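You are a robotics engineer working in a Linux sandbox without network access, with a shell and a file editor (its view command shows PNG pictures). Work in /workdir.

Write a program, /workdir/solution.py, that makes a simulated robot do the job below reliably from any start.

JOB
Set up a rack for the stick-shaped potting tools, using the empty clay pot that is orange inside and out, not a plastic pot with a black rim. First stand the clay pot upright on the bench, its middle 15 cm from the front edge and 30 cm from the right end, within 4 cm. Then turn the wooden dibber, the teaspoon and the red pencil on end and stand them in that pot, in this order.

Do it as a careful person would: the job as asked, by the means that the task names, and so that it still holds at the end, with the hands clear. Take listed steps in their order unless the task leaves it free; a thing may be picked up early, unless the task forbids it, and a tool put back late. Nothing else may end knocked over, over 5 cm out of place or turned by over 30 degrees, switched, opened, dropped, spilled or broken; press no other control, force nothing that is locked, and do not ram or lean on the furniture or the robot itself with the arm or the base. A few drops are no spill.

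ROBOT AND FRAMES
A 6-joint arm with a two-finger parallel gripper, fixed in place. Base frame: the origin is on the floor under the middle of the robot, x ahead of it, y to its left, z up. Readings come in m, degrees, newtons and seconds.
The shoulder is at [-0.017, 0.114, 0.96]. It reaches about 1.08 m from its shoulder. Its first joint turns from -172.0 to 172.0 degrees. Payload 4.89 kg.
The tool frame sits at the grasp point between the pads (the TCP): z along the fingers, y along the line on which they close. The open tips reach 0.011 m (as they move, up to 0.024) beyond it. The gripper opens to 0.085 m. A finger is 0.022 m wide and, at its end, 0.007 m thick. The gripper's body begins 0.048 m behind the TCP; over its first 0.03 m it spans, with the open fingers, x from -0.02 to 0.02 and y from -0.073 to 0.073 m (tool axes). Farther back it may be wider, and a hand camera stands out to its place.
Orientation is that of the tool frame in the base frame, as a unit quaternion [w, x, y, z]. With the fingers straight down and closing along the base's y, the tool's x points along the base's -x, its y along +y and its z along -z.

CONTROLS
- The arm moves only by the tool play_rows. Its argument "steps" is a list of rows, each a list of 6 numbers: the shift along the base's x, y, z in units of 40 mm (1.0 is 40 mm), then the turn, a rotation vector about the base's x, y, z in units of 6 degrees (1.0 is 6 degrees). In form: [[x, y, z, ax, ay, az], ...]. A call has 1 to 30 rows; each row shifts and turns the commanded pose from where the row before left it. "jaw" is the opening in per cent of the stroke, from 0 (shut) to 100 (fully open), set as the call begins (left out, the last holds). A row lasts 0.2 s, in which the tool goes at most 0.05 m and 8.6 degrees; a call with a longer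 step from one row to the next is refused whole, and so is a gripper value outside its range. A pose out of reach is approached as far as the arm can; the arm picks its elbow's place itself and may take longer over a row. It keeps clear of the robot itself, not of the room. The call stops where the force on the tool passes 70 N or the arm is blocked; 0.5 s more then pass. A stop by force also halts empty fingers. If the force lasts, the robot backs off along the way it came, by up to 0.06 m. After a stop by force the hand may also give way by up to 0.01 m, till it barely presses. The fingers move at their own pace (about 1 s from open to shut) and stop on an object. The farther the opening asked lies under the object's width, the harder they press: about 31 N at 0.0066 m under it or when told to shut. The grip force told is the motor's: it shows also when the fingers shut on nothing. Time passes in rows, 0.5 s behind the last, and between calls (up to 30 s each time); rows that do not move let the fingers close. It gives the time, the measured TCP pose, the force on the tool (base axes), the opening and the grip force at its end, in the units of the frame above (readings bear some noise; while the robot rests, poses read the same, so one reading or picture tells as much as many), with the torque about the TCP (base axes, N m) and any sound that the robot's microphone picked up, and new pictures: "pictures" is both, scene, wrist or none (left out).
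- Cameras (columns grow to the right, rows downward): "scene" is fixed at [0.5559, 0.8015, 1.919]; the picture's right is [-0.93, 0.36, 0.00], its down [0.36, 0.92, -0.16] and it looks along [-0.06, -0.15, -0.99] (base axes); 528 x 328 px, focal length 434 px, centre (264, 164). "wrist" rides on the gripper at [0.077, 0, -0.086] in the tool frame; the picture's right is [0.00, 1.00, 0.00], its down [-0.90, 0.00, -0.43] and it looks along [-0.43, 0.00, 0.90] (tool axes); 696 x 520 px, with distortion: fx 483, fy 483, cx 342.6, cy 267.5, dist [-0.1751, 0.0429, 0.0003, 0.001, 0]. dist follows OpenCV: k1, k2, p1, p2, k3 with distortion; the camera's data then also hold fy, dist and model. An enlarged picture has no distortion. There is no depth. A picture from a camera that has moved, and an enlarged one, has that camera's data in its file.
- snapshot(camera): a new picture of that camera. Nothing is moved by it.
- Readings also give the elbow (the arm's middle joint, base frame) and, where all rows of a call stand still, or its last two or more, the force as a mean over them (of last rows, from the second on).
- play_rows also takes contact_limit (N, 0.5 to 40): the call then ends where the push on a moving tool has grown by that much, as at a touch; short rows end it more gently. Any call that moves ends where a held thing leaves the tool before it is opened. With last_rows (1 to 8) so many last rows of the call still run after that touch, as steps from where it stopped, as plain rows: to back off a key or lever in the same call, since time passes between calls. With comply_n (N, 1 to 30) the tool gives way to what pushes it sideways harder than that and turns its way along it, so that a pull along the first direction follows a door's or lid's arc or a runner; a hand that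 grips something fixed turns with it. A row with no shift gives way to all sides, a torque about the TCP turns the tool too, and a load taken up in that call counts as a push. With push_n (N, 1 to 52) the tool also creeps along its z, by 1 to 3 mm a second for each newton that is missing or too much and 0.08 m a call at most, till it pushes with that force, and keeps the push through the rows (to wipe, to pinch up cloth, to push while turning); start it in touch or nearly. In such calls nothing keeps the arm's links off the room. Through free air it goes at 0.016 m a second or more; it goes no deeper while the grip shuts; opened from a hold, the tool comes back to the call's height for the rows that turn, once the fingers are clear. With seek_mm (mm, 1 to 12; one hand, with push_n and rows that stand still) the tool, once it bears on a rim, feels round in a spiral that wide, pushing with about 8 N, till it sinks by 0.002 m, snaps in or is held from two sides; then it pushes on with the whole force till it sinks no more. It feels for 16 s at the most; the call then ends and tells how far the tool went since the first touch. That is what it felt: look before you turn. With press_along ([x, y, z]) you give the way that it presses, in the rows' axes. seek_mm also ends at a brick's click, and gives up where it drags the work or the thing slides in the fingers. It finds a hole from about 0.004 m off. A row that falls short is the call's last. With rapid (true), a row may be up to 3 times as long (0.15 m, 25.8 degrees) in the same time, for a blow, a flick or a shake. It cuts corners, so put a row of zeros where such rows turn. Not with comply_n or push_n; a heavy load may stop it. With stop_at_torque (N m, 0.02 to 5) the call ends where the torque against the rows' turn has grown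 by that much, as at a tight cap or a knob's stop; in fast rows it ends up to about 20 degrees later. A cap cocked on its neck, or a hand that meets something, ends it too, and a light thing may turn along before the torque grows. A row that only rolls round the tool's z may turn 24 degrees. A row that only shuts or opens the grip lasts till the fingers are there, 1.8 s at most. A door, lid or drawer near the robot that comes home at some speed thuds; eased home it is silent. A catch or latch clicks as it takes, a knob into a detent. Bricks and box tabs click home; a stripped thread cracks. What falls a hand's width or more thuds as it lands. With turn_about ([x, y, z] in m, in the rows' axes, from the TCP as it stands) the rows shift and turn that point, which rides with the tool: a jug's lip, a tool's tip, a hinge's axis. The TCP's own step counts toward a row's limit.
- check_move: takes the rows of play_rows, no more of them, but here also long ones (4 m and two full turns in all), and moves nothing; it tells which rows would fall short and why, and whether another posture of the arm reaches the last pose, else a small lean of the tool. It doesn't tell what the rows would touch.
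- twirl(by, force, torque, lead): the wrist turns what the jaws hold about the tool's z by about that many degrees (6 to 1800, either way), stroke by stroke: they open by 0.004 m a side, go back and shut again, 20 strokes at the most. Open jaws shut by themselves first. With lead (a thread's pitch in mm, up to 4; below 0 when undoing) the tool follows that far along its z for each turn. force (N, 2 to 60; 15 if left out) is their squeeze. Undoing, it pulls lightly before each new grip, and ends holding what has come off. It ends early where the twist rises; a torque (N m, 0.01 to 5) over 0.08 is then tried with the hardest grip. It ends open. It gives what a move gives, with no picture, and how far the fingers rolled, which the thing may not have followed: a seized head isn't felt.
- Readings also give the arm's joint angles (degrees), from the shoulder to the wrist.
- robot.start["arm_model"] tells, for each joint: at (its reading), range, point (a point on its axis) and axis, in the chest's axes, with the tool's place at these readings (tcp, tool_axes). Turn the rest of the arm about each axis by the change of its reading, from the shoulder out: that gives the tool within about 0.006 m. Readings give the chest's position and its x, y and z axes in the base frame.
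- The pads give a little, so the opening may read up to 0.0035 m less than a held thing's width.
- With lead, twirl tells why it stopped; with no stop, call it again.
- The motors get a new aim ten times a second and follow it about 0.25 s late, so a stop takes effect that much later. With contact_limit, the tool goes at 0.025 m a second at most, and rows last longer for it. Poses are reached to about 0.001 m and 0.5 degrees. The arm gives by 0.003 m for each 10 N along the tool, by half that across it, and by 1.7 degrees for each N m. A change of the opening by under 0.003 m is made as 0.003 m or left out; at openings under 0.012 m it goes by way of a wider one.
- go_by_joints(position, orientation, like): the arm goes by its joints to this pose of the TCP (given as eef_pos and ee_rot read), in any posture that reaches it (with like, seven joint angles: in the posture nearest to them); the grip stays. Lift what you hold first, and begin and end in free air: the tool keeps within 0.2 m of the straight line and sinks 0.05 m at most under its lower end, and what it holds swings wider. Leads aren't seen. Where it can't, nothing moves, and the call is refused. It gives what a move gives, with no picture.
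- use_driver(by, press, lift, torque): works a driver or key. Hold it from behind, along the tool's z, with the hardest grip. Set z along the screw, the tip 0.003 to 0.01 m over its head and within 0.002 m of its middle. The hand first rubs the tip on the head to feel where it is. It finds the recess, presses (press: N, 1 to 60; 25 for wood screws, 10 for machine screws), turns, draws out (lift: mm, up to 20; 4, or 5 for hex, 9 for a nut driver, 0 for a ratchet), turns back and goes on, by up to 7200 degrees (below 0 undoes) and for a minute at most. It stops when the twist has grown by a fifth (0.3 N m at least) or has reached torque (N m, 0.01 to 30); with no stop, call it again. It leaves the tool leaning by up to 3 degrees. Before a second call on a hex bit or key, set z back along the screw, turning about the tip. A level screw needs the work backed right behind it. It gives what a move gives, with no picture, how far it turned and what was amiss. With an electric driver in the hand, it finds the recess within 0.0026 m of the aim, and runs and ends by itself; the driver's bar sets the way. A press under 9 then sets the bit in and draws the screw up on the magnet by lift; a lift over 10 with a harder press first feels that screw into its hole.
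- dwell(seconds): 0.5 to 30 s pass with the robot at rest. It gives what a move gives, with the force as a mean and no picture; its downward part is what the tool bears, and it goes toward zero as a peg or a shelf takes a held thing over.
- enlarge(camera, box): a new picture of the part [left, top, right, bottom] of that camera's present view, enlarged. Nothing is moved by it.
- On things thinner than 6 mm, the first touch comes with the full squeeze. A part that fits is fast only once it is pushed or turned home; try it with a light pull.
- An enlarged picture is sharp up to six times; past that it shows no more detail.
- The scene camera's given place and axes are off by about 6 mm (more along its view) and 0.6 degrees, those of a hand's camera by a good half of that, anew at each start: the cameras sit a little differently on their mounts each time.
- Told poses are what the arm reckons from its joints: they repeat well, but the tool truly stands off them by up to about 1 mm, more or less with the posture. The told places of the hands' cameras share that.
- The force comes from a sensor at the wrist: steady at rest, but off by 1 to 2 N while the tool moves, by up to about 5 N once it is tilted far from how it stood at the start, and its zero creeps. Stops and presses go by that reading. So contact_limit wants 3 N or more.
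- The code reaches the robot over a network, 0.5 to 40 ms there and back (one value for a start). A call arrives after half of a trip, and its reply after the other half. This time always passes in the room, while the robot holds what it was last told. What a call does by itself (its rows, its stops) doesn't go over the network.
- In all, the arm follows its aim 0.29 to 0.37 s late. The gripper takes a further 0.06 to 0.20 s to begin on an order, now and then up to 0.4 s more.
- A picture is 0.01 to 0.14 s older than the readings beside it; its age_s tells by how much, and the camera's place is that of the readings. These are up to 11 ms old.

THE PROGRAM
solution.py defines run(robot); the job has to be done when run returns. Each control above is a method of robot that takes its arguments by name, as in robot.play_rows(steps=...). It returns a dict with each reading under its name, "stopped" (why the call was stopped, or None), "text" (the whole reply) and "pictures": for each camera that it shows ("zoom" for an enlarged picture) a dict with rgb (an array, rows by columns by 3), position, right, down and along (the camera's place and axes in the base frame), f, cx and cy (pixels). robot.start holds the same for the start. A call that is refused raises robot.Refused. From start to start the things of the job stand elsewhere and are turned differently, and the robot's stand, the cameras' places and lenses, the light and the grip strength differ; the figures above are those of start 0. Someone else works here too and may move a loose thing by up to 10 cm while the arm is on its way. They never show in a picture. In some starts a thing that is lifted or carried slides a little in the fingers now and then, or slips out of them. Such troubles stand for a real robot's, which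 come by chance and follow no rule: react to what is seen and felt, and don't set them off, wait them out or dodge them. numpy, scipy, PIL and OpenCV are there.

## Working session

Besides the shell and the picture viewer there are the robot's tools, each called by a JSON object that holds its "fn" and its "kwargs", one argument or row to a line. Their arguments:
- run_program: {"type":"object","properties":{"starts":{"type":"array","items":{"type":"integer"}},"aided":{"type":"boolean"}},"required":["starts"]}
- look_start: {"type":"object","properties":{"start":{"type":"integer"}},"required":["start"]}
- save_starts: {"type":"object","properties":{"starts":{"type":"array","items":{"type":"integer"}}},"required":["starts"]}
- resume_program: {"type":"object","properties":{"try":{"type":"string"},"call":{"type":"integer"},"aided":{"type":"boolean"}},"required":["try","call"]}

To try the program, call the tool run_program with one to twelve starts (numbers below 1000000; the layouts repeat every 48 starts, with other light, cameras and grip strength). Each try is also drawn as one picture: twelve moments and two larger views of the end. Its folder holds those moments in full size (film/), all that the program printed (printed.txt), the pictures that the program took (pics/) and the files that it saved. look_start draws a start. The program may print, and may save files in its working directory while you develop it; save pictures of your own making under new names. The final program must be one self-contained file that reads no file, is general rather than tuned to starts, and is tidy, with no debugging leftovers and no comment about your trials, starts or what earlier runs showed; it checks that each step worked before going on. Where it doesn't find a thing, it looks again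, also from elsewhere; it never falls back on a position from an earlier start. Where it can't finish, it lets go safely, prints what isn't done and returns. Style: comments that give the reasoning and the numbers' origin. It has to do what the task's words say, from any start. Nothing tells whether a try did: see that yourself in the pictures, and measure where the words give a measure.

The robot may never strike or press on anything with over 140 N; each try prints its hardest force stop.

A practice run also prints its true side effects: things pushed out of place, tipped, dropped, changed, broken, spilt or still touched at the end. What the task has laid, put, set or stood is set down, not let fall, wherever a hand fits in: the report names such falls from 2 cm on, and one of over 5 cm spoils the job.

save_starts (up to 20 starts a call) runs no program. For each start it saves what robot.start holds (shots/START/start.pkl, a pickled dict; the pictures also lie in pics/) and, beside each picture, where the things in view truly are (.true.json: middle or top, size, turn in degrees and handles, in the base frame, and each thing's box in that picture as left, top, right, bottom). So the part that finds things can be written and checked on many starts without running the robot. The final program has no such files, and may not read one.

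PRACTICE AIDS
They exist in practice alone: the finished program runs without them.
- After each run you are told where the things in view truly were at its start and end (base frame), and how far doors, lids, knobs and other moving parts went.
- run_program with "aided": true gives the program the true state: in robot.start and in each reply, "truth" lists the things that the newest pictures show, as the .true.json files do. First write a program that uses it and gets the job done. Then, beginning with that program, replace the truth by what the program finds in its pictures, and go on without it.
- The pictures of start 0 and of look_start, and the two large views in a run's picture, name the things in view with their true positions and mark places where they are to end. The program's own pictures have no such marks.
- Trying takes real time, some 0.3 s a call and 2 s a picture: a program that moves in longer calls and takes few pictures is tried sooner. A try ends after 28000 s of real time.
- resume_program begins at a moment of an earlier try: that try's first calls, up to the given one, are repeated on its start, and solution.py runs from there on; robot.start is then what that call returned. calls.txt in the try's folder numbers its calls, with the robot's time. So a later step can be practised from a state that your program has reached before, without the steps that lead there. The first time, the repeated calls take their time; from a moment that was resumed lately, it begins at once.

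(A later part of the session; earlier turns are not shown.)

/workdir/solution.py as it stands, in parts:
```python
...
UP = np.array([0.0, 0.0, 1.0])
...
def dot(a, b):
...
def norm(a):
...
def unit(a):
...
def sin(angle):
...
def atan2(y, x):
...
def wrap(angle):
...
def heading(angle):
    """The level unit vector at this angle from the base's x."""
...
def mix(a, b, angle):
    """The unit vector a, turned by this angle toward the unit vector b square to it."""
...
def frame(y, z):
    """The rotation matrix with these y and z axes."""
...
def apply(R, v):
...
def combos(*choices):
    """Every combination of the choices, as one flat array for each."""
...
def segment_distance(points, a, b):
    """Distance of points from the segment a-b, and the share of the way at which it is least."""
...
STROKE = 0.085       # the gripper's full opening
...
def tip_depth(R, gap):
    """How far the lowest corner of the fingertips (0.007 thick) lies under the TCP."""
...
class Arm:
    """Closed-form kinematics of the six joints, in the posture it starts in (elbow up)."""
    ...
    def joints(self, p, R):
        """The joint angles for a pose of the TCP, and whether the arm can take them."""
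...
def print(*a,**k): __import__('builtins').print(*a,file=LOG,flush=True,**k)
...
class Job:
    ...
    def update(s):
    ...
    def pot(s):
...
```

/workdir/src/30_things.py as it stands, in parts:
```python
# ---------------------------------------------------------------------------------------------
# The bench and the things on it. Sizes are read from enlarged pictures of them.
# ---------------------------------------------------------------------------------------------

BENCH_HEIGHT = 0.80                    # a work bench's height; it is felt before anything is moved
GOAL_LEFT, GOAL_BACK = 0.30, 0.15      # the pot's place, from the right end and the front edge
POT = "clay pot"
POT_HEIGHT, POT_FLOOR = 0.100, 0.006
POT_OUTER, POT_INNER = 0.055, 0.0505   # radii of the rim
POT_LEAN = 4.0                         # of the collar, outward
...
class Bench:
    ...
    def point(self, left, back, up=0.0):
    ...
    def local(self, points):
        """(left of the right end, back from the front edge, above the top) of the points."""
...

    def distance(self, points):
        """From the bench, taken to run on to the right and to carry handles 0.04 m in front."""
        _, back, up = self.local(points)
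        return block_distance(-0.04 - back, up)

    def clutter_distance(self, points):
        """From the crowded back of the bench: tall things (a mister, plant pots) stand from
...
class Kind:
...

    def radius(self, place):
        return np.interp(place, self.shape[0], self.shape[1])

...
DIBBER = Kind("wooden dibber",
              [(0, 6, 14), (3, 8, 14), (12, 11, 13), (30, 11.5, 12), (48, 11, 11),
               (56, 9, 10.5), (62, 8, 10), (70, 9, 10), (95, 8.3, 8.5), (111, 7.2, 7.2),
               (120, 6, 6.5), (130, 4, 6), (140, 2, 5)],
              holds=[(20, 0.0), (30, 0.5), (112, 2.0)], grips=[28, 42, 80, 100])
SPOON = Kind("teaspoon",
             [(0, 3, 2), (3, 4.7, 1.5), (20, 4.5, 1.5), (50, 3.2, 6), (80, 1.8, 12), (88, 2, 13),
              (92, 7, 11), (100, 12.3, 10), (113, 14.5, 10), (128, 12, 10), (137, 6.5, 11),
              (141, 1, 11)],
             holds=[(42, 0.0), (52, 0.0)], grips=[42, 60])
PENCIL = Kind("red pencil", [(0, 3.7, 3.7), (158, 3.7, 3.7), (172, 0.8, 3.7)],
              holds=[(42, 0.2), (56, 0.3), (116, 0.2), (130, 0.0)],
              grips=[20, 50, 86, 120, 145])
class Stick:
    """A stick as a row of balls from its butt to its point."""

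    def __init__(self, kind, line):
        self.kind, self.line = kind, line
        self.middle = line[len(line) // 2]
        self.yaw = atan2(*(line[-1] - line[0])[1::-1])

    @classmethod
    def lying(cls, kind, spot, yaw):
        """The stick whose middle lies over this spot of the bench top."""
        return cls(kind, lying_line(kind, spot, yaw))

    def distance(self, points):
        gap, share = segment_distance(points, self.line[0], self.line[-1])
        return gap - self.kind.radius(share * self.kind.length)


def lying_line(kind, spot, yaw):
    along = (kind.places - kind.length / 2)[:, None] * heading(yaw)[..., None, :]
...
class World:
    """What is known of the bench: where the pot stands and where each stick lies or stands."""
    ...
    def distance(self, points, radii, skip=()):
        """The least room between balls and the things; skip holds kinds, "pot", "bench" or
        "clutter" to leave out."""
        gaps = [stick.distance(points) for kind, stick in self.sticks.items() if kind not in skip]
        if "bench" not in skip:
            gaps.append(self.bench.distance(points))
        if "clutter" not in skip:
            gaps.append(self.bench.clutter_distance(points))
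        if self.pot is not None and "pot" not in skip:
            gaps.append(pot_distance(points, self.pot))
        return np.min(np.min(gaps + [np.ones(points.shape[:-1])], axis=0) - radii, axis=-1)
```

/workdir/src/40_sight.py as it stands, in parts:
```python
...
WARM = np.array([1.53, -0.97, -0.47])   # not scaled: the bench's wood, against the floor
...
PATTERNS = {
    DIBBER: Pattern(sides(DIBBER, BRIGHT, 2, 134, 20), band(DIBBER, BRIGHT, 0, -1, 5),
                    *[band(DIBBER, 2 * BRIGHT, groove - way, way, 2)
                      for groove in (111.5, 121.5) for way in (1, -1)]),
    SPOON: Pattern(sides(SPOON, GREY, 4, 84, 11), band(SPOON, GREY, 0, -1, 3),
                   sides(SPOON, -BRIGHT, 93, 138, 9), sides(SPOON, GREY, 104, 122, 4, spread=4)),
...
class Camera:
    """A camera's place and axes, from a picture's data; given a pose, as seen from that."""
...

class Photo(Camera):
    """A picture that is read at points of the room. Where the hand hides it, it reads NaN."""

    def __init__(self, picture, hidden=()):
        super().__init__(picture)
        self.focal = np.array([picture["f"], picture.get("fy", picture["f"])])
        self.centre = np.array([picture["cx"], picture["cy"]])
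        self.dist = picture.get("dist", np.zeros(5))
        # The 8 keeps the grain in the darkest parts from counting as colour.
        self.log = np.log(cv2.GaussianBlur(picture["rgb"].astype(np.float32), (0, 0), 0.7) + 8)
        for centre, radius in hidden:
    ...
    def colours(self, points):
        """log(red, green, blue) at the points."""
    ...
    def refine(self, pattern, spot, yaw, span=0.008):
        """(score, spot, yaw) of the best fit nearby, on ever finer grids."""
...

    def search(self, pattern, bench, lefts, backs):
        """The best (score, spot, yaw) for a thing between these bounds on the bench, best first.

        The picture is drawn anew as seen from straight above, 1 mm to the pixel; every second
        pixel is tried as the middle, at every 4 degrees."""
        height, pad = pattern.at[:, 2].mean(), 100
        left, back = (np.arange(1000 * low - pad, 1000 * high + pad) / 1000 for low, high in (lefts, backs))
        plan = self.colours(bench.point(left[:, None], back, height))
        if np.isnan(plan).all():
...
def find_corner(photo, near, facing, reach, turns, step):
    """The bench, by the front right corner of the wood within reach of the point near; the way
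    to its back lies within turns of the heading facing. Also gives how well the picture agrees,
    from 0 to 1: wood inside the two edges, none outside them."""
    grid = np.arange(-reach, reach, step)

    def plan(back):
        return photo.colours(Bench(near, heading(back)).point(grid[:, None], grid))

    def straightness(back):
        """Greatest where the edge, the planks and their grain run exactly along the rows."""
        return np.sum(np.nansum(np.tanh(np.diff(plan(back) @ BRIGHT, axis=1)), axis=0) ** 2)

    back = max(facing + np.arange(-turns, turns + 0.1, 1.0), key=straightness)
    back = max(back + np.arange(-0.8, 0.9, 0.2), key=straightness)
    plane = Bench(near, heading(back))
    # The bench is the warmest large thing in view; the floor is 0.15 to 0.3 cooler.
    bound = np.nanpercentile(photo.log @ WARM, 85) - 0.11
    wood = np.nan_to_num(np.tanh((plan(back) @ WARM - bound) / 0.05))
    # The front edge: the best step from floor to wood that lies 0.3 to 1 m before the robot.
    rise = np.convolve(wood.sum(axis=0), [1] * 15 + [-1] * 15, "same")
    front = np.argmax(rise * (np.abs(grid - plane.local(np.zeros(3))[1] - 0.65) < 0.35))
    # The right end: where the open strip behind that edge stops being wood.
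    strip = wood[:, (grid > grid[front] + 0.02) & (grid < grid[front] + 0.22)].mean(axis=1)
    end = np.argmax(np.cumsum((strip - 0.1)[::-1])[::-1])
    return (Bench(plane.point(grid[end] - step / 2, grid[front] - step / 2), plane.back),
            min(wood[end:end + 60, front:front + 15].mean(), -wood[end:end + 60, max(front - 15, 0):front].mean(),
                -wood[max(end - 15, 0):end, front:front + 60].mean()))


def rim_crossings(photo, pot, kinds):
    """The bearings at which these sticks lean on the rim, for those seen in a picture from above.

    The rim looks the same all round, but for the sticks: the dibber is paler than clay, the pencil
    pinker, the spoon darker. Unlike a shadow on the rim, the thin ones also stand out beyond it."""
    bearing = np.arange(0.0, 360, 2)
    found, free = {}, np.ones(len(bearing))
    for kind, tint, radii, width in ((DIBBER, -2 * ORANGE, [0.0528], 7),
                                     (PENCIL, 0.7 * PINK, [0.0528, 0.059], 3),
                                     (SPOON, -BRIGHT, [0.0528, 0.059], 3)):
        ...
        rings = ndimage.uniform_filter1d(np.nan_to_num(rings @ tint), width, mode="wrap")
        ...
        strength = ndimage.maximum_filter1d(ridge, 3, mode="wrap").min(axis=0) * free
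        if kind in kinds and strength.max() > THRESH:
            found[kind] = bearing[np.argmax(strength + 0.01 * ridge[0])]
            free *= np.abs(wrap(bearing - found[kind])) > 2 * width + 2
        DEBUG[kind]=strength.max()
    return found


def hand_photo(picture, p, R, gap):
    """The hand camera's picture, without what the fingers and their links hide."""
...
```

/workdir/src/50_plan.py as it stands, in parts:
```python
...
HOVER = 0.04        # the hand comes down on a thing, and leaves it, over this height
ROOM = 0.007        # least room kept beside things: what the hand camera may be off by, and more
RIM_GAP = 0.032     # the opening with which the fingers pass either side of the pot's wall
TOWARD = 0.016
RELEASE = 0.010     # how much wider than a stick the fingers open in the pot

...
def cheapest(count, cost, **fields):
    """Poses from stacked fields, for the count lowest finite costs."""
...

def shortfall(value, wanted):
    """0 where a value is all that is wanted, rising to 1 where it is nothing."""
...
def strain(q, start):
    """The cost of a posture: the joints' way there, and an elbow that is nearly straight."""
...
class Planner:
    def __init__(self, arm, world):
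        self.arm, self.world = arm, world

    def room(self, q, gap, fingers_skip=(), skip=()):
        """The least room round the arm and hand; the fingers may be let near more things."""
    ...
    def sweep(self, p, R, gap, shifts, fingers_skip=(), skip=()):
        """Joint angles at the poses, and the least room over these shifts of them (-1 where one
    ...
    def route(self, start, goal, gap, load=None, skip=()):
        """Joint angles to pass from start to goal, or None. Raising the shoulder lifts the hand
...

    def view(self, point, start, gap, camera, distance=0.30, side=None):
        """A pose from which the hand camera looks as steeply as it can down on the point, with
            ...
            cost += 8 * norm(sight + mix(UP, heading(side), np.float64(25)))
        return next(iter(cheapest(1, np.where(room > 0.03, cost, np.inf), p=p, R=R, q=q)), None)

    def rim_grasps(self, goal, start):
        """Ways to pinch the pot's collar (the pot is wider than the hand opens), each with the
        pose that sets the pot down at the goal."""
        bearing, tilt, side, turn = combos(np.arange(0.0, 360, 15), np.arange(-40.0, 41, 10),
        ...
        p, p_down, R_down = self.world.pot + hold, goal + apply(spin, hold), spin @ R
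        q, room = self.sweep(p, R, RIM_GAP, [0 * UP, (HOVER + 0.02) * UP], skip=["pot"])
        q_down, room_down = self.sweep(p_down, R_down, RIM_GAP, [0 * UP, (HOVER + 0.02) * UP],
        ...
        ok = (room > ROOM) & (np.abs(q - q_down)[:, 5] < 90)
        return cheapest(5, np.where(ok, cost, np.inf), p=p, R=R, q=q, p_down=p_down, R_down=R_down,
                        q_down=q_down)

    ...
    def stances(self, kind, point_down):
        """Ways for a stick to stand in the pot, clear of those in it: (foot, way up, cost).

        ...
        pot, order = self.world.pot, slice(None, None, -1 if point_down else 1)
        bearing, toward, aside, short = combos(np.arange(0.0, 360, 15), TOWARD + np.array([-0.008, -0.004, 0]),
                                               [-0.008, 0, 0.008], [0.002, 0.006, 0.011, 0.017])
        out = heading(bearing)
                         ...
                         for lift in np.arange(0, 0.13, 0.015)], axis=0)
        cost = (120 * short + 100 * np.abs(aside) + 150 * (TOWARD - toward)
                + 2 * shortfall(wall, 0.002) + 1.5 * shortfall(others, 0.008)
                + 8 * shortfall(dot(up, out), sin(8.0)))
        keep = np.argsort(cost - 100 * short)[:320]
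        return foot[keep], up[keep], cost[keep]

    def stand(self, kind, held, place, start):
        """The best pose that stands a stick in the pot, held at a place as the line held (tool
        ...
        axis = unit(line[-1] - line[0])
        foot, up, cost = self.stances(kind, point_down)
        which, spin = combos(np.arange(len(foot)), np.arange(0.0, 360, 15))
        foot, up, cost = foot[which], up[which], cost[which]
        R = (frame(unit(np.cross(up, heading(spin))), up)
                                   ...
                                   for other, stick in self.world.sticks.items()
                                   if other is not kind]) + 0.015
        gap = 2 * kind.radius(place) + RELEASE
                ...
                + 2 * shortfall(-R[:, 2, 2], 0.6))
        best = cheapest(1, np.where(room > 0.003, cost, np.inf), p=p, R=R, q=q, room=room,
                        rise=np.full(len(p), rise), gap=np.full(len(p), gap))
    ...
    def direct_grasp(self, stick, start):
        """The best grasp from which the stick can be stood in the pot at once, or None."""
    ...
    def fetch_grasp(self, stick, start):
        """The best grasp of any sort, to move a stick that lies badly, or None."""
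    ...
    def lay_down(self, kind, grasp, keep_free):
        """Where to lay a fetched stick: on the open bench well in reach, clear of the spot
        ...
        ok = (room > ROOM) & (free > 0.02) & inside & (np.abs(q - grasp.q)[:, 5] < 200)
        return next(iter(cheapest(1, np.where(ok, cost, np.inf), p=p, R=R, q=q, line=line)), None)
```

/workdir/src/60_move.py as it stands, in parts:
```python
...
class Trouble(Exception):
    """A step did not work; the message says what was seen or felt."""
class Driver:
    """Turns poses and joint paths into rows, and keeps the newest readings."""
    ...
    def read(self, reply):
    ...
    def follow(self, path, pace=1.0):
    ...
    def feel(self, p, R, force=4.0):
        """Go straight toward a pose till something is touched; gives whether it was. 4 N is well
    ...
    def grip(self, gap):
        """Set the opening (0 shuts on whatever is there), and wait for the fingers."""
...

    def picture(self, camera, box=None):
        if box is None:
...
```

```bash
cd /workdir && python3 - <<'E'
s=open('src/30_things.py').read()
s=s.replace("POT_OUTER, POT_INNER = 0.055, 0.0505   #","POT_OUTER, POT_INNER = 0.0555, 0.051   #")
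s=s.replace("BENCH_HEIGHT = 0.80                    # a work bench's height; it is felt before anything is moved","BENCH_HEIGHT = 0.80                    # the bench's make; every grasp and set-down feels for the top")
s=s.replace('''    def distance(self, points):
        gap, share =''','''    @classmethod
    def leaning(cls, kind, pot, bearing, point_down):
        """The stick that leans on the pot's rim at this bearing, its foot a little to that side."""
        order, out = slice(None, None, -1 if point_down else 1), heading(bearing)
        at_rim = POT_INNER - np.interp(POT_HEIGHT, kind.places, kind.radii[order])
        foot = pot + 0.010 * out + POT_FLOOR * UP
        up = unit(pot + at_rim * out + POT_HEIGHT * UP - foot)
        return cls(kind, (foot + kind.places[:, None] * up)[order])

    def distance(self, points):
        gap, share =''')
s=s.replace('''skip holds kinds, "pot", "bench" or''','''skip holds kinds, POT, "bench" or''').replace('and "pot" not in skip','and POT not in skip')
open('src/30_things.py','w').write(s)

s=open('src/50_plan.py').read()
s=s.replace('"pot"','POT')
s=s.replace("TOWARD = 0.016\n","")
s=s.replace('''combos(np.arange(0.0, 360, 15), TOWARD + np.array([-0.008, -0.004, 0]),
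                                               [-0.008, 0, 0.008], [0.002, 0.006, 0.011, 0.017])''','''combos(np.arange(0.0, 360, 15), [0.006, 0.010, 0.014],
                                               [-0.008, 0, 0.008], [0.002, 0.006, 0.011, 0.017])''')
s=s.replace("150 * (TOWARD - toward)","150 * (0.014 - toward)")
s=s.replace('''+ 8 * shortfall(dot(up, out), sin(8.0)))
''','''+ 8 * shortfall(dot(up, out), sin(8.0)))
        for failed in self.blocked:
            cost += 4 * shortfall(np.abs(wrap(bearing - failed)), 60)
''')
s=s.replace("        return foot[keep], up[keep], cost[keep]","        return foot[keep], up[keep], bearing[keep], cost[keep]")
s=s.replace("        foot, up, cost = self.stances(kind, point_down)","        foot, up, bearing, cost = self.stances(kind, point_down)")
s=s.replace("        foot, up, cost = foot[which], up[which], cost[which]","        foot, up, bearing, cost = foot[which], up[which], bearing[which], cost[which]")
s=s.replace("p=p, R=R, q=q, room=room,","p=p, R=R, q=q, bearing=bearing,")
s=s.replace("clear of those in it: (foot, way up, cost).","clear of those in it: (foot, way up, bearing\n        of its lean, cost).")
s=s.replace("if other is not kind]) + 0.015","if other is not kind]) + 0.025")
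s=s.replace('''        self.arm, self.world = arm, world
''','''        self.arm, self.world = arm, world
        self.blocked = []   # bearings round the pot at which a stick has not gone down
''')
a=s.index("    def view("); b=s.index("    def rim_grasps")
s=s[:a]+'''    def view(self, point, start, camera, distance, side=None, level=False):
        """A pose from which the hand camera looks as steeply as it can down on the point, with
        the point above the open fingers in the picture. side asks for a slanting look from that
        heading, level for the picture's long side to lie along the bench."""
        slant, bearing, spin = combos(np.arange(0.0, 46, 7.5), np.arange(0.0, 360, 30),
                                      np.arange(0.0, 360, 15))
        sight = -mix(UP, heading(bearing), slant)
        across = unit(np.cross(sight, heading(spin)))
        # The fingers hide the picture's lower third, so aim 9 degrees above its middle.
        aim = mix(camera.along, -camera.down, np.float64(9))
        R = frame(across, sight) @ frame(camera.right, aim).T
        p = point - distance * sight - apply(R, camera.position)
        q, room = self.sweep(p, R, STROKE, [0 * UP])
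        cost = strain(q, start) + (slant / 20) ** 2
        if side is not None:
            cost += 12 * norm(sight + mix(UP, heading(side), np.float64(22)))
        if level:
            cost += 10 * np.abs(dot(across, self.world.bench.back))
        return next(iter(cheapest(1, np.where(room > 0.03, cost, np.inf), p=p, R=R, q=q)), None)

'''+s[b:]
s=s.replace('''        return cheapest(5, np.where(ok, cost, np.inf), p=p, R=R, q=q, p_down=p_down, R_down=R_down,
                        q_down=q_down)''','''        return best_pose(np.where(ok, cost, np.inf), p=p, R=R, q=q, p_down=p_down, R_down=R_down)''')
s=s.replace('''def rim_grasps(self, goal, start):
        """Ways to pinch the pot's collar (the pot is wider than the hand opens), each with the
        pose that sets the pot down at the goal."""''','''def rim_grasp(self, goal, start):
        """The best way to pinch the pot's collar (the pot is wider than the hand opens), with
        the pose that sets the pot down at the goal; or None."""''')
s=s.replace('''def shortfall(''','''def best_pose(cost, **fields):
    return next(iter(cheapest(1, cost, **fields)), None)


def shortfall(''')
s=s.replace("next(iter(cheapest(1, np.where(room > 0.03, cost, np.inf), p=p, R=R, q=q)), None)","best_pose(np.where(room > 0.03, cost, np.inf), p=p, R=R, q=q)")
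s=s.replace('''        best = cheapest(1, np.where(room > 0.003, cost, np.inf), p=p, R=R, q=q, bearing=bearing,
                        rise=np.full(len(p), rise), gap=np.full(len(p), gap))
        return next(iter(best), None)''','''        return best_pose(np.where(room > 0.003, cost, np.inf), p=p, R=R, q=q, bearing=bearing,
                         rise=np.full(len(p), rise), gap=np.full(len(p), gap))''')
s=s.replace("next(iter(cheapest(1, np.where(ok, cost, np.inf), p=p, R=R, q=q, line=line)), None)","best_pose(np.where(ok, cost, np.inf), p=p, R=R, q=q, line=line)")
open('src/50_plan.py','w').write(s)

s=open('src/40_sight.py').read()
s=s.replace("strength.max() > THRESH","strength.max() > 1.2").replace("        DEBUG[kind]=strength.max()\n","")
s=s.replace("[0.0528]","[0.0533]").replace("[0.0528, 0.059]","[0.0533, 0.059]")
open('src/40_sight.py','w').write(s)

s=open('src/60_move.py').read()
a=s.index("    def picture(")
s=s[:a]+'''    def photo(self, nearer):
        """A new picture from the hand camera, which sits nearer along its view than is told."""
        picture = dict(self.robot.snapshot(camera="wrist")["pictures"]["wrist"])
        picture["position"] = picture["position"] + nearer * np.asarray(picture["along"])
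        return hand_photo(picture, self.p, self.R, self.gap)


'''
open('src/60_move.py','w').write(s)
E
cat > src/70_job.py <<'E'
# ---------------------------------------------------------------------------------------------
# The job
# ---------------------------------------------------------------------------------------------

STICKS = (DIBBER, SPOON, PENCIL)       # in the order asked for
TRIES = 14                             # for each step; a missed grasp or a slip uses up one
FAR, NEAR = 0.45, 0.30                 # the hand camera's distances, to search and to measure
STOPS = (0.20, 0.55, 0.90)             # along the bench; from FAR each look covers 0.6 m of it
# The least score that is worth a closer look, and that is believed from close by.
LIKELY = {POT: 0.45, DIBBER: 0.45, SPOON: 0.45, PENCIL: 0.45}
CERTAIN = {POT: 0.70, DIBBER: 0.56, SPOON: 0.53, PENCIL: 0.60}


class Job:
    def __init__(self, robot):
        self.arm = Arm(robot.start)
        self.hand = Driver(robot, self.arm)
        self.camera = Camera(robot.start["pictures"]["wrist"], self.hand.p, self.hand.R)
        self.nearer = None    # how much nearer along its view the hand camera sits than is told
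        self.world = World(None)
        self.plan = Planner(self.arm, self.world)
        self.last = {}        # the spot of the bench on which each thing was last known to be
        self.doubted = {}     # where a thing seemed gone from under the hand
        self.held = None      # (thing, grasp)
        self.stood = {}       # for each stick let go in the pot, whether it is point down

    # Looking ---------------------------------------------------------------------------------

    def photo(self):
        return self.hand.photo(self.nearer or 0.0)

    def look(self, point, distance, **wishes):
        pose = self.plan.view(point, self.hand.q, self.camera, distance, **wishes)
        if pose is None:
            raise Trouble("a place to look from is out of reach")
        self.go(pose.q)
        if self.hand.gap < STROKE - 0.003:
            self.hand.grip(STROKE)
        return self.photo()

    def find_bench(self, picture):
        """The fixed camera shows the corner roughly; it may take the shelf under the bench for
        the top. The hand camera, from above the top, sees nothing but floor beyond the edges."""
        photo = Photo(picture)
        near = photo.aimed_at(BENCH_HEIGHT)
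        self.world.bench, _ = find_corner(photo, near, atan2(near[1], near[0]), 0.9, 30, 0.004)
        for side in (None, None, None, 0, 120, 240):
            guess = self.world.bench
            photo = self.look(guess.point(STOPS[0], 0.13), FAR, side=side, level=True)
            self.world.bench, agreement = find_corner(
                photo, guess.point(0.1, 0.05), atan2(*guess.back[1::-1]), 0.4, 4, 0.0015)
            if agreement > 0.3 and norm(self.world.bench.corner - guess.corner) < 0.03:
                return photo
        raise Trouble("the bench's front right corner was not found")

    def fits(self, photo, thing, span):
        """(score, spot, yaw) of the likely places for a thing in a picture, best first."""
        bench = self.world.bench
        left, back, _ = bench.local(photo.aimed_at(bench.top))
        fits = photo.search(PATTERNS[thing], bench, (max(left - span, 0.0), left + span),
                            (max(back - span, 0.0), 0.40))
        return [fit for fit in fits if fit[0] > LIKELY[thing] and bench.clutter_distance(fit[1]) > 0
                and (thing is not DIBBER or photo.wooden(Stick.lying(thing, *fit[1:]).line))]

    def note(self, thing, spot, yaw):
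        self.last[thing] = spot
        if thing is POT:
            self.world.pot = spot
        else:
            self.world.sticks[thing] = Stick.lying(thing, spot, yaw)

    def survey(self, first):
        """Look along the open front of the bench, so that the arm knows what to keep clear of."""
        photos = [first] + [self.look(self.world.bench.point(left, 0.13), FAR, level=True)
                            for left in STOPS[1:]]
        for thing in (POT, *STICKS):
            fits = [fit for photo in photos for fit in self.fits(photo, thing, 0.30)]
            if fits:
                self.note(thing, *max(fits, key=lambda fit: fit[0])[1:])

    def guesses(self, thing):
        """Spots at which a thing may be: where it last was, then whatever looks like it from
        straight above and, since glare or the pot may hide it, from the front and the side."""
        bench, stops = self.world.bench, [*STOPS, STOPS[-1] + 0.2]
        if thing in self.last:
            yield self.last[thing]
            here = bench.local(self.last[thing])[0]
            stops = [np.clip(here, stops[0], stops[-1]), *sorted(stops, key=lambda left: abs(left - here))]
        front = atan2(*-bench.back[1::-1])
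        for side, left in itertools.product((None, front, front + 90), stops):
            photo = self.look(bench.point(left, 0.15), FAR, side=side, level=True)
            yield from (spot for _, spot, _ in self.fits(photo, thing, 0.30)[:1])

    def find(self, thing):
        """Measure from close by where a thing is; gives the picture, or None if it is nowhere."""
        for spot in self.guesses(thing):
            # Off the picture's middle it is seen less well, and it may still be on the move.
            for _ in range(3):
                photo = self.look(spot + (0.08 if thing is POT else 0.0) * UP, NEAR)
                fits = self.fits(photo, thing, 0.17)
                if not fits:
                    break
                (score, found, yaw), aimed = fits[0], spot
                spot = found
                if norm(found - aimed) > 0.04:
                    continue
                if thing is POT and self.nearer is None:
                    score, found, nearer = photo.fit_distance(PATTERNS[POT], found)
                    self.nearer = nearer if score > CERTAIN[POT] else None
                if score > CERTAIN[thing]:
                    self.note(thing, found, yaw)
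                    return photo
                break
        self.last.pop(thing, None)
        return None

    def expect(self, thing):
        """Make sure that nobody has moved a thing while the arm was on its way, as far as it is
        in view. A look from above that has found it unmoved overrules the same doubt again."""
        spot = self.last[thing]
        yaw = 0.0 if thing is POT else self.world.sticks[thing].yaw
        if thing in self.doubted and norm(self.doubted.pop(thing) - spot) < 0.006:
            return
        if not self.photo().agrees(PATTERNS[thing], spot, yaw):
            self.doubted[thing] = spot
            raise Trouble(f"the {thing} is not where it was")

    def check_pot(self, also=()):
        """Look into the pot; gives the sticks that are seen leaning in it."""
        photo = self.find(POT)
        if photo is None:
            raise Trouble("the clay pot was not found")
        seen = rim_crossings(photo, self.world.pot, [*self.stood, *also])
        for kind, bearing in seen.items():
            self.world.sticks[kind] = Stick.leaning(kind, self.world.pot, bearing,
                                                    self.stood.setdefault(kind, True))
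        return seen

    # Handling --------------------------------------------------------------------------------

    def go(self, q):
        """To these joint angles, over everything; more gently with a stick in the hand."""
        load, skip = None, ()
        if self.held:
            kind, grasp = self.held
            load, skip = (grasp.held, kind.radii), [kind]
        path = self.plan.route(self.hand.q, q, self.hand.gap, load, skip)
        if path is None:
            raise Trouble("no way there is clear")
        self.hand.follow(path, 0.7 if self.held else 1.0)

    def go_over(self, pose, height):
        self.go(self.arm.joints(pose.p + height * UP, pose.R)[0])

    def shut_on(self, thing, grasp, width):
        """Shut the fingers. The pads give by up to 0.0035 m; any other opening means a miss."""
        self.hand.grip(0.0)
        if abs(self.hand.gap - width) > 0.0045 or self.hand.gap < EMPTY:
            self.hand.grip(grasp.gap)
            raise Trouble(f"the fingers did not shut on the {thing}")
        self.held = thing, grasp

    def check_hold(self):
        if self.hand.gap < EMPTY:
            raise Trouble(f"the {self.held[0]} has slipped out of the fingers")

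    def let_go(self, gap):
        self.hand.grip(gap)
        self.held = None

    def pick(self, kind, grasp):
        hand, width = self.hand, 2 * kind.radius(grasp.place)
        hand.grip(grasp.gap)
        self.go_over(grasp, HOVER)
        self.expect(kind)
        hand.feel(grasp.p - 0.008 * UP, grasp.R)
        if hand.p[2] > grasp.p[2] + 0.005:   # more than the 0.003 m of the mat
            raise Trouble(f"the fingers came down on something beside the {kind}")
        # The fingers grow longer as they shut: rise by that much, and they end just clear.
        hand.line(hand.p + (tip_depth(grasp.R, width) - tip_depth(grasp.R, grasp.gap) + 0.0003) * UP,
                  grasp.R)
        self.shut_on(kind, grasp, width)
        hand.line(grasp.p + HOVER * UP, grasp.R, 0.3)
        self.check_hold()

    def lay(self):
        """Lay the stick in the hand on a free part of the bench."""
        kind, grasp = self.held
        pose = self.plan.lay_down(kind, grasp, self.world.bench.point(GOAL_LEFT, GOAL_BACK))
        pose = pose or grasp
        self.go_over(pose, HOVER)
        self.hand.feel(pose.p - 0.008 * UP, pose.R)
        self.check_hold()
        self.let_go(grasp.gap)
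        stick = Stick(kind, self.hand.p + grasp.held @ self.hand.R.T)
        self.note(kind, self.world.bench.under(stick.middle), stick.yaw)
        self.hand.line(pose.p + HOVER * UP)

    def fetch(self, kind):
        """Move a stick that lies badly for the arm, or in the pot's way."""
        grasp = self.plan.fetch_grasp(self.world.sticks[kind], self.hand.q)
        if grasp is None:
            raise Trouble(f"the {kind} cannot be reached")
        self.pick(kind, grasp)
        self.lay()

    def insert(self):
        """Turn the stick in the hand on end and lower it till its foot bears on the pot's floor."""
        hand, (kind, grasp) = self.hand, self.held
        pose = self.plan.stand(kind, grasp.held, grasp.place, hand.q)
        if pose is None:
            raise Trouble(f"there is no room for the {kind} in the pot")
        self.go_over(pose, pose.rise)
        self.expect(POT)
        hand.feel(pose.p - 0.015 * UP, pose.R, 3.0)
        self.check_hold()
        if hand.p[2] > pose.p[2] + 0.017:    # let go from here, it would fall 2 cm
            self.plan.blocked.append(pose.bearing)
            raise Trouble(f"the {kind} met something above the pot's floor")
        self.let_go(pose.gap)
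        self.stood[kind] = grasp.place < kind.length / 2
        self.world.sticks[kind] = Stick(kind, hand.p + grasp.held @ hand.R.T)
        self.last[kind] = self.world.pot
        hand.line(hand.p - 0.04 * hand.R[:, 2] + 0.01 * UP, pace=0.2)
        hand.line(hand.p + 0.05 * UP)

    def carry_pot(self, goal):
        hand, world = self.hand, self.world
        grasp = self.plan.rim_grasp(goal, hand.q)
        if grasp is None:
            raise Trouble("the clay pot cannot be reached")
        hand.grip(grasp.gap)
        self.go_over(grasp, RIM_HOVER)
        self.expect(POT)
        hand.feel(grasp.p, grasp.R)
        if hand.p[2] > grasp.p[2] + 0.006:
            raise Trouble("the fingers came down on the clay pot's rim")
        self.shut_on(POT, grasp, 0.006)
        # Carried low, the pot stays upright if it slips; higher only to pass over a stick.
        lift = 0.015 + max([2 * stick.kind.radii.max() for stick in self.in_the_way(world.pot, goal)],
                           default=0.0)
        hand.line(grasp.p + lift * UP, grasp.R, 0.2)
        hand.line(grasp.p_down + lift * UP, grasp.R_down, 0.3)
        self.set_pot_down()

    def set_pot_down(self):
        hand, grasp = self.hand, self.held[1]
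        hand.feel(hand.p - (hand.p[2] - grasp.p[2] + 0.010) * UP, hand.R)
        self.let_go(grasp.gap)
        self.note(POT, self.world.bench.under(hand.p + hand.R @ grasp.R.T @ (self.world.pot - grasp.p)), 0.0)
        hand.line(hand.p + RIM_HOVER * UP)

    def in_the_way(self, start, goal):
        """The lying sticks that the pot's foot (0.036 m in radius) would pass over."""
        return [stick for kind, stick in self.world.sticks.items() if kind not in self.stood
                and segment_distance(stick.line, start, goal + 1e-6)[0].min() < 0.055]

    def recover(self):
        """After trouble: set down what is still held, and get the hand clear."""
        hand = self.hand
        hand.grip(0.0 if self.held else max(hand.gap, 0.02))   # gives a loose grip time to show
        if self.held and hand.gap < EMPTY:
            thing, grasp = self.held
            self.held = None
            if thing is POT:
                self.note(POT, self.world.bench.under(hand.p + hand.R @ grasp.R.T @ (self.world.pot - grasp.p)), 0.0)
            else:
                self.last[thing] = self.world.bench.under(hand.p + hand.R @ grasp.held[len(grasp.held) // 2])
                self.world.sticks.pop(thing, None)
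        if self.held and self.held[0] is POT:
            self.set_pot_down()
        elif self.held:
            kind, grasp = self.held
            line = hand.p + grasp.held @ hand.R.T
            if norm((line - self.world.pot)[:, :2]).min() < POT_OUTER + 0.02:
                hand.line(hand.p + max(self.world.pot[2] + POT_HEIGHT + 0.03 - line[:, 2].min(), 0) * UP)
            self.lay()
        else:
            hand.line(hand.p + max(min(self.world.bench.top + 0.20 - hand.p[2], 0.05), 0.0) * UP)

    def attempt(self, step, *arguments):
        """Do a step, and recover if it goes wrong. Gives the trouble, or None."""
        try:
            step(*arguments)
            return None
        except Trouble as trouble:
            for _ in range(3):
                try:
                    self.recover()
                    break
                except Trouble:
                    continue
            return trouble

    # The steps of the job --------------------------------------------------------------------

    def move_pot(self, goal):
        for stick in self.in_the_way(goal, goal):
            if self.find(stick.kind) and self.world.sticks[stick.kind] in self.in_the_way(goal, goal):
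                return self.fetch(stick.kind)
        self.carry_pot(goal)

    def place_pot(self, within):
        """Have the pot within this distance of its place; gives the sticks seen in it."""
        goal, trouble = self.world.bench.point(GOAL_LEFT, GOAL_BACK), None
        for _ in range(TRIES):
            seen = self.check_pot()
            if norm(self.world.pot - goal) < within:
                return seen
            trouble = self.attempt(self.move_pot, goal)
        raise Trouble(f"the clay pot is not in its place ({trouble})")

    def take(self, kind):
        """Take a stick to the pot. One that lies awkwardly is laid down better first."""
        grasp = self.plan.direct_grasp(self.world.sticks[kind], self.hand.q)
        if grasp is None or grasp.cost > AWKWARD and kind not in self.fetched:
            self.fetch(kind)
            self.fetched.add(kind)
        else:
            self.pick(kind, grasp)
            self.insert()

    def stand_stick(self, kind):
        self.plan.blocked = []
        for _ in range(TRIES):
            if not self.find(kind):
                break     # not on the bench; it may have slipped into the pot
            self.stood.pop(kind, None)
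            trouble = self.attempt(self.take, kind)
            if kind in self.stood or POT in self.doubted or self.plan.blocked:
                if kind in self.place_pot(0.03):
                    return
        self.check_pot(also=[kind])

    def run(self, start):
        """Gives the list of what is not done."""
        self.survey(self.find_bench(start["pictures"]["scene"]))
        self.place_pot(0.015)
        for kind in STICKS:
            self.stand_stick(kind)


def run(robot):
    job = Job(robot)
    job.run(robot.start)
E
python3 - <<'E'
s=open('/workdir/src/70_job.py').read()
s=s.replace("""        self.stood = {} ""","""        self.fetched = set()  # the sticks that have been laid down better
        self.stood = {} """)
s=s.replace("# The least score that is worth","EMPTY = 0.0015                         # shut fingers that read less than this hold nothing\nAWKWARD = 9.0                          # the planned cost from which a stick is first laid better\n# The least score that is worth")
open('/workdir/src/70_job.py','w').write(s)
s=open('/workdir/src/50_plan.py').read()
s=s.replace("ROOM = 0.007 ","RIM_HOVER = 0.06    # the same for the pot\nROOM = 0.007 ",1).replace("(HOVER + 0.02) * UP","RIM_HOVER * UP")
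s=s.replace("p=p, R=R, q=q, p_down=p_down, R_down=R_down)","p=p, R=R, q=q, p_down=p_down, R_down=R_down,\n                         gap=np.full(len(p), RIM_GAP))")
open('/workdir/src/50_plan.py','w').write(s)
s=open('/workdir/src/30_things.py').read()
s=s.replace('''    def distance(self, points):
        """From the bench, taken''','''    def under(self, point):
        return point - (point[2] - self.top) * UP

    def distance(self, points):
        """From the bench, taken''')
s=s.replace('''    def radius(self, place):''','''    def __str__(self):
        return self.name

    def radius(self, place):''')
open('/workdir/src/30_things.py','w').write(s)
s=open('/workdir/src/40_sight.py').read()
s=s.replace('''

class Photo(Camera):''','''
    def aimed_at(self, height):
        """The point at this height that lies in the picture's middle."""
        return self.position + self.along * (height - self.position[2]) / self.along[2]


class Photo(Camera):''')
s=s.replace('''    def search(self, pattern''','''    def agrees(self, pattern, spot, yaw):
        """Whether the thing is seen at this place, or too little of that is in view to tell."""
        _, spot, yaw = self.refine(pattern, spot, yaw)
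        steps = self.steps(pattern, spot, yaw)
        return np.isfinite(steps).mean() < 0.4 or np.nanmean(steps) > 0.45

    def fit_distance(self, pattern, spot):
        """Move the camera along its view till a thing of known size fits best. Gives (score, spot,
        how far it was moved); a camera's told place is least sure along its view."""
        told, shifts, fits = self.position, np.arange(-0.016, 0.017, 0.002), []
        for shift in shifts:
            self.position = told + shift * self.along
            fits.append(self.refine(pattern, self.refine(pattern, spot, 0.0)[1], 0.0))
        # The scores level off round the best, so take the middle of the best ones.
        shift = np.average(shifts, weights=np.exp([50 * fit[0] for fit in fits]))
        self.position = told + shift * self.along
        return *fits[np.argmin(np.abs(shifts - shift))][:2], shift

    def wood(self, colours):
        """From -1 for floor to 1 for wood. The bench is the warmest large thing in view; the floor
        is 0.15 to 0.3 cooler."""
        bound = np.nanpercentile(self.log[::4, ::4] @ WARM, 85) - 0.11
        return np.nan_to_num(np.tanh((colours @ WARM - bound) / 0.05))

    def wooden(self, points):
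        return self.wood(self.colours(points)).mean() > 0

    def search(self, pattern''')
a=s.index("    # The bench is the warmest large thing in view; the floor is 0.15 to 0.3 cooler.\n    bound"); b=s.index("    # The front edge: the best step")
s=s[:a]+"    wood = photo.wood(plan(back))\n"+s[b:]
open('/workdir/src/40_sight.py','w').write(s)
E
cat > tmp/dev.py <<'E'


# ======== development wrapper ========
import pickle, time as _time, traceback
_LOG=open('log.txt','w'); _PICS=[]; _T={}
_N={DIBBER:'wooden dibber',SPOON:'teaspoon',PENCIL:'pencil',POT:'clay pot'}
def _log(*a): print(*a,file=_LOG,flush=True)
def _short(v):
    if isinstance(v,Pose): return '<'+' '.join(f'{k}={np.round(getattr(v,k),3)}' for k in('cost','place','tilt','skew','bearing') if hasattr(v,k))+f' q={v.q.round().astype(int).tolist()}>'
    if isinstance(v,np.ndarray): return str(v.round(3).tolist())
    if isinstance(v,dict): return str({str(k):_short(x) for k,x in v.items()}) if 'rgb' not in v and 'pictures' not in v else ''
    if isinstance(v,Photo): return 'photo'
    if isinstance(v,float): return f'{v:.4f}'
    return str(v)
_STACK=[]
def _wrap(cls,name,after=None,quiet=False):
    f=getattr(cls,name)
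    def g(self,*a,**k):
        _STACK.append(name+(' '+str(a[0]) if a and (a[0] is POT or isinstance(a[0],Kind)) else '')); ind='  '*(len(_STACK)-1)
        if not quiet: _log(f"{_JOB.hand.reply['t']:5.0f}{ind}{name}",*[_short(x) for x in a if not isinstance(x,Stick)])
        try:
            r=f(self,*a,**k)
            if after: _log(f"{_JOB.hand.reply['t']:5.0f}{ind} ->{name}",after(self,r,*a))
            return r
        except Trouble as e:
            if not getattr(e,'seen',0): e.seen=1; _log(f"{_JOB.hand.reply['t']:5.0f}{ind} TROUBLE in {name}:",e,'gap',_JOB.hand.gap,'p',_JOB.hand.p); _EV.append(f"{_JOB.hand.reply['t']:.0f}s {'/'.join(_STACK[-2:])}: {str(e)[:60]}")
            raise
        finally: _STACK.pop()
    setattr(cls,name,g)
_EV=[]
def _err(thing,spot,yaw):
    t=_T.get(_N[thing])
    if not t: return ''
    e=1000*(spot-t['centre'])[:2]
    return f'e({e[0]:.0f},{e[1]:.0f}'+('' if thing is POT else f',{wrap(yaw-t["yaw"]):.0f}')+')'
def _state(n):
    t=_T.get(n); return '' if not t else f"{n} {t['centre']} tilt {t['tilt']} z {t.get('foot_top_z')}"
for n in('find','expect','pick','lay','fetch','insert','carry_pot','recover','stand_stick','survey'): _wrap(Job,n)
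_wrap(Job,'find_bench',lambda s,r,*a:(_short(s.world.bench.corner),atan2(*s.world.bench.back[1::-1])))
_wrap(Job,'fits',lambda s,r,ph,th,sp:f'{th} '+' '.join(f'{f[0]:.2f}{_err(th,f[1],f[2]) or _short(f[1])}' for f in r[:3]),True)
_wrap(Job,'check_pot',lambda s,r,*a:_short(r)+f' nearer {s.nearer} '+'; '.join(_state(_N[k]) for k in s.stood),True)
_wrap(Job,'shut_on',lambda s,r,*a:s.hand.gap,True)
_wrap(Job,'look',None,True)
_wrap(Driver,'feel',lambda s,r,p,*a:f'{r} {_short(s.p-p)} gap {s.gap}',True)
_wrap(Planner,'stand',None,True)
_wrap(Planner,'direct_grasp',lambda s,r,*a:_short(r),True)
_agrees=Photo.agrees
def _ag(self,pattern,spot,yaw):
    _,s2,y2=self.refine(pattern,spot,yaw); st=self.steps(pattern,s2,y2); th=[k for k in PATTERNS if PATTERNS[k] is pattern][0]
    _log('        agrees',th,f'seen {np.isfinite(st).mean():.2f} score {np.nanmean(st) if np.isfinite(st).any() else 0:.2f}',_err(th,spot,yaw)); return _agrees(self,pattern,spot,yaw)
Photo.agrees=_ag
class _Spy:
    def __init__(s,r): s.r=r; s.start=r.start; s.Refused=r.Refused
    def __getattr__(s,n): return getattr(s.r,n)
    def snapshot(s,camera):
        r=s.r.snapshot(camera=camera); _T.update({t['name']:t for t in r.get('truth',[])}); h=_JOB.hand
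        pic=dict(r['pictures'][camera])
        _PICS.append(dict(tag='/'.join(_STACK[-3:]),pic=pic,truth=dict(_T),now=[t['name'] for t in r.get('truth',[])],p=h.p,R=h.R,gap=h.gap,nearer=_JOB.nearer,t=h.reply['t'],last={str(k):v for k,v in _JOB.last.items()}))
        return r
_init=Job.__init__
def _i(self,robot):
    global _JOB
    _init(self,robot); _JOB=self
Job.__init__=_i
_run=run
def run(robot):
    _T.update({t['name']:t for t in robot.start.get('truth',[])}); t0=_time.process_time()
    try: _run(_Spy(robot))
    except Exception: _log(traceback.format_exc()); print(traceback.format_exc()[-400:])
    finally:
        pickle.dump(_PICS,open('log.pkl','wb')); _log('cpu',_time.process_time()-t0)
        print(len(_EV),'troubles:',' | '.join(_EV)[:330])
E
cat > tmp/build.sh <<'E'
cd /workdir; cat src/*.py > solution.py; [ "$1" = dev ] && cat tmp/dev.py >> solution.py; python3 -c "import ast;ast.parse(open('solution.py').read())"; wc solution.py
E
sh tmp/build.sh dev
```

```text
 1350  8265 68205 solution.py
```

{"fn": "run_program", "kwargs": {
  "starts": [0,6],
  "aided": true
}}

```text
start 0: the program ran to its end; ended at 209 s after 93 calls; force stops 0; side effects: none; picture: runs/009_start0/film.png
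truly, at the start (base frame, m): clay pot middle [0.658, 0.687, 0.85], turned 152.0 degrees; potting bench top [0.325, 0.962, 0.8], turned -45.0 degrees; wooden dibber middle [0.321, 0.902, 0.81], turned -158.0 degrees; teaspoon middle [0.853, 0.375, 0.807], turned 122.0 degrees; pencil middle [0.499, 0.937, 0.804], turned -55.0 degrees
truly, at the end (base frame, m): clay pot middle [0.768, 0.547, 0.85], turned 153.0 degrees; potting bench top [0.325, 0.962, 0.8], turned -45.0 degrees; wooden dibber middle [0.76, 0.579, 0.875], turned 106.0 degrees; teaspoon middle [0.802, 0.537, 0.873], turned 166.0 degrees; pencil middle [0.776, 0.506, 0.888], turned -59.0 degrees; spray head middle [0.864, 0.816, 0.896], turned -45.0 degrees; mister nozzle middle [0.832, 0.849, 0.974], turned to 90.0 degrees (shut 0.0, open 90.0); mister trigger middle [0.837, 0.843, 0.933], turned to -0.0 degrees (shut 0.0, open 20.0); pot saucer middle [0.944, 0.647, 0.812], turned -45.0 degrees; plant mister middle [0.868, 0.812, 0.868], turned -45.0 degrees; cloth drawer middle [0.743, 0.63, 0.689], slid to 0.0 (shut 0.0, open 0.3); heated propagator plug middle [1.075, 0.516, 0.848], turned -45.0 degrees; duster middle [0.696, 0.679, 0.666], its own corners [[0.553, 0.672, 0.666], [0.698, 0.539, 0.667], [0.833, 0.684, 0.667], [0.688, 0.818, 0.667]], 100% lying open; plant label middle [0.668, 0.881, 0.804], turned -35.0 degrees; propagator switch middle [0.943, 0.859, 0.834], turned to -12.0 degrees (shut -12.0, open 12.0); heated propagator cord middle [1.082, 0.581, 0.812]
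truly, parts that move: mister nozzle turns from 0 (shut) to 90 (open) degrees: 90 at the start, 90 to 90 on the way, 90 at the end; mister trigger turns from 0 (shut) to 20 (open) degrees: -0 at the start, -0 to -0 on the way, -0 at the end; propagator switch turns from -12 (shut) to 12 (open) degrees: -12 at the start, -12 to -12 on the way, -12 at the end; thermostat dial turns from -90 (shut) to 90 (open) degrees: -90 at the start, -90 to -90 on the way, -90 at the end; cloth drawer slides from 0 (shut) to 300 (open) mm: 0 at the start, 0 to 0 on the way, 0 at the end
0 troubles:

start 6: the program ran to its end; ended at 559 s after 293 calls; force stops 0; side effects: none; picture: runs/009_start6/film.png
truly, at the start (base frame, m): clay pot middle [0.619, 0.646, 0.85], turned -11.0 degrees; potting bench top [0.29, 0.926, 0.8], turned -45.0 degrees; wooden dibber middle [0.346, 0.89, 0.81], turned -57.0 degrees; teaspoon middle [0.841, 0.302, 0.807], turned -168.0 degrees; pencil middle [0.529, 0.813, 0.805], turned -178.0 degrees
truly, at the end (base frame, m): clay pot middle [0.73, 0.511, 0.85], turned -13.0 degrees; potting bench top [0.29, 0.926, 0.8], turned -45.0 degrees; wooden dibber middle [0.747, 0.497, 0.868], turned -42.0 degrees; teaspoon middle [0.855, 0.362, 0.807], turned 25.0 degrees; pencil middle [0.718, 0.552, 0.891], turned 106.0 degrees; spray head middle [0.829, 0.781, 0.896], turned -45.0 degrees; pot saucer middle [0.909, 0.612, 0.812], turned -45.0 degrees; mister nozzle middle [0.796, 0.813, 0.974], turned to 90.0 degrees (shut 0.0, open 90.0); heated propagator plug middle [1.039, 0.481, 0.848], turned -45.0 degrees; mister trigger middle [0.802, 0.808, 0.933], turned to -0.0 degrees (shut 0.0, open 20.0); plant mister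 middle [0.833, 0.776, 0.868], turned -45.0 degrees; cloth drawer middle [0.708, 0.595, 0.689], slid to 0.0 (shut 0.0, open 0.3); heated propagator cord middle [1.047, 0.546, 0.812]
truly, parts that move: mister nozzle turns from 0 (shut) to 90 (open) degrees: 90 at the start, 90 to 90 on the way, 90 at the end; mister trigger turns from 0 (shut) to 20 (open) degrees: -0 at the start, -0 to -0 on the way, -0 at the end; cloth drawer slides from 0 (shut) to 300 (open) mm: 0 at the start, 0 to 0 on the way, 0 at the end; label drawer slides from 0 (shut) to 300 (open) mm: 0 at the start, 0 to 0 on the way, 0 at the end; propagator switch turns from -12 (shut) to 12 (open) degrees: -12 at the start, -12 to -12 on the way, -12 at the end; thermostat dial turns from -90 (shut) to 90 (open) degrees: -90 at the start, -90 to -90 on the way, -90 at the end; propagator needle turns from -57 (shut) to 57 (open) degrees: -18.3 at the start, -18.3 to -18.3 on the way, -18.3 at the end
1 troubles: 162s stand_stick teaspoon/insert: the teaspoon met something above the pot's floor
```

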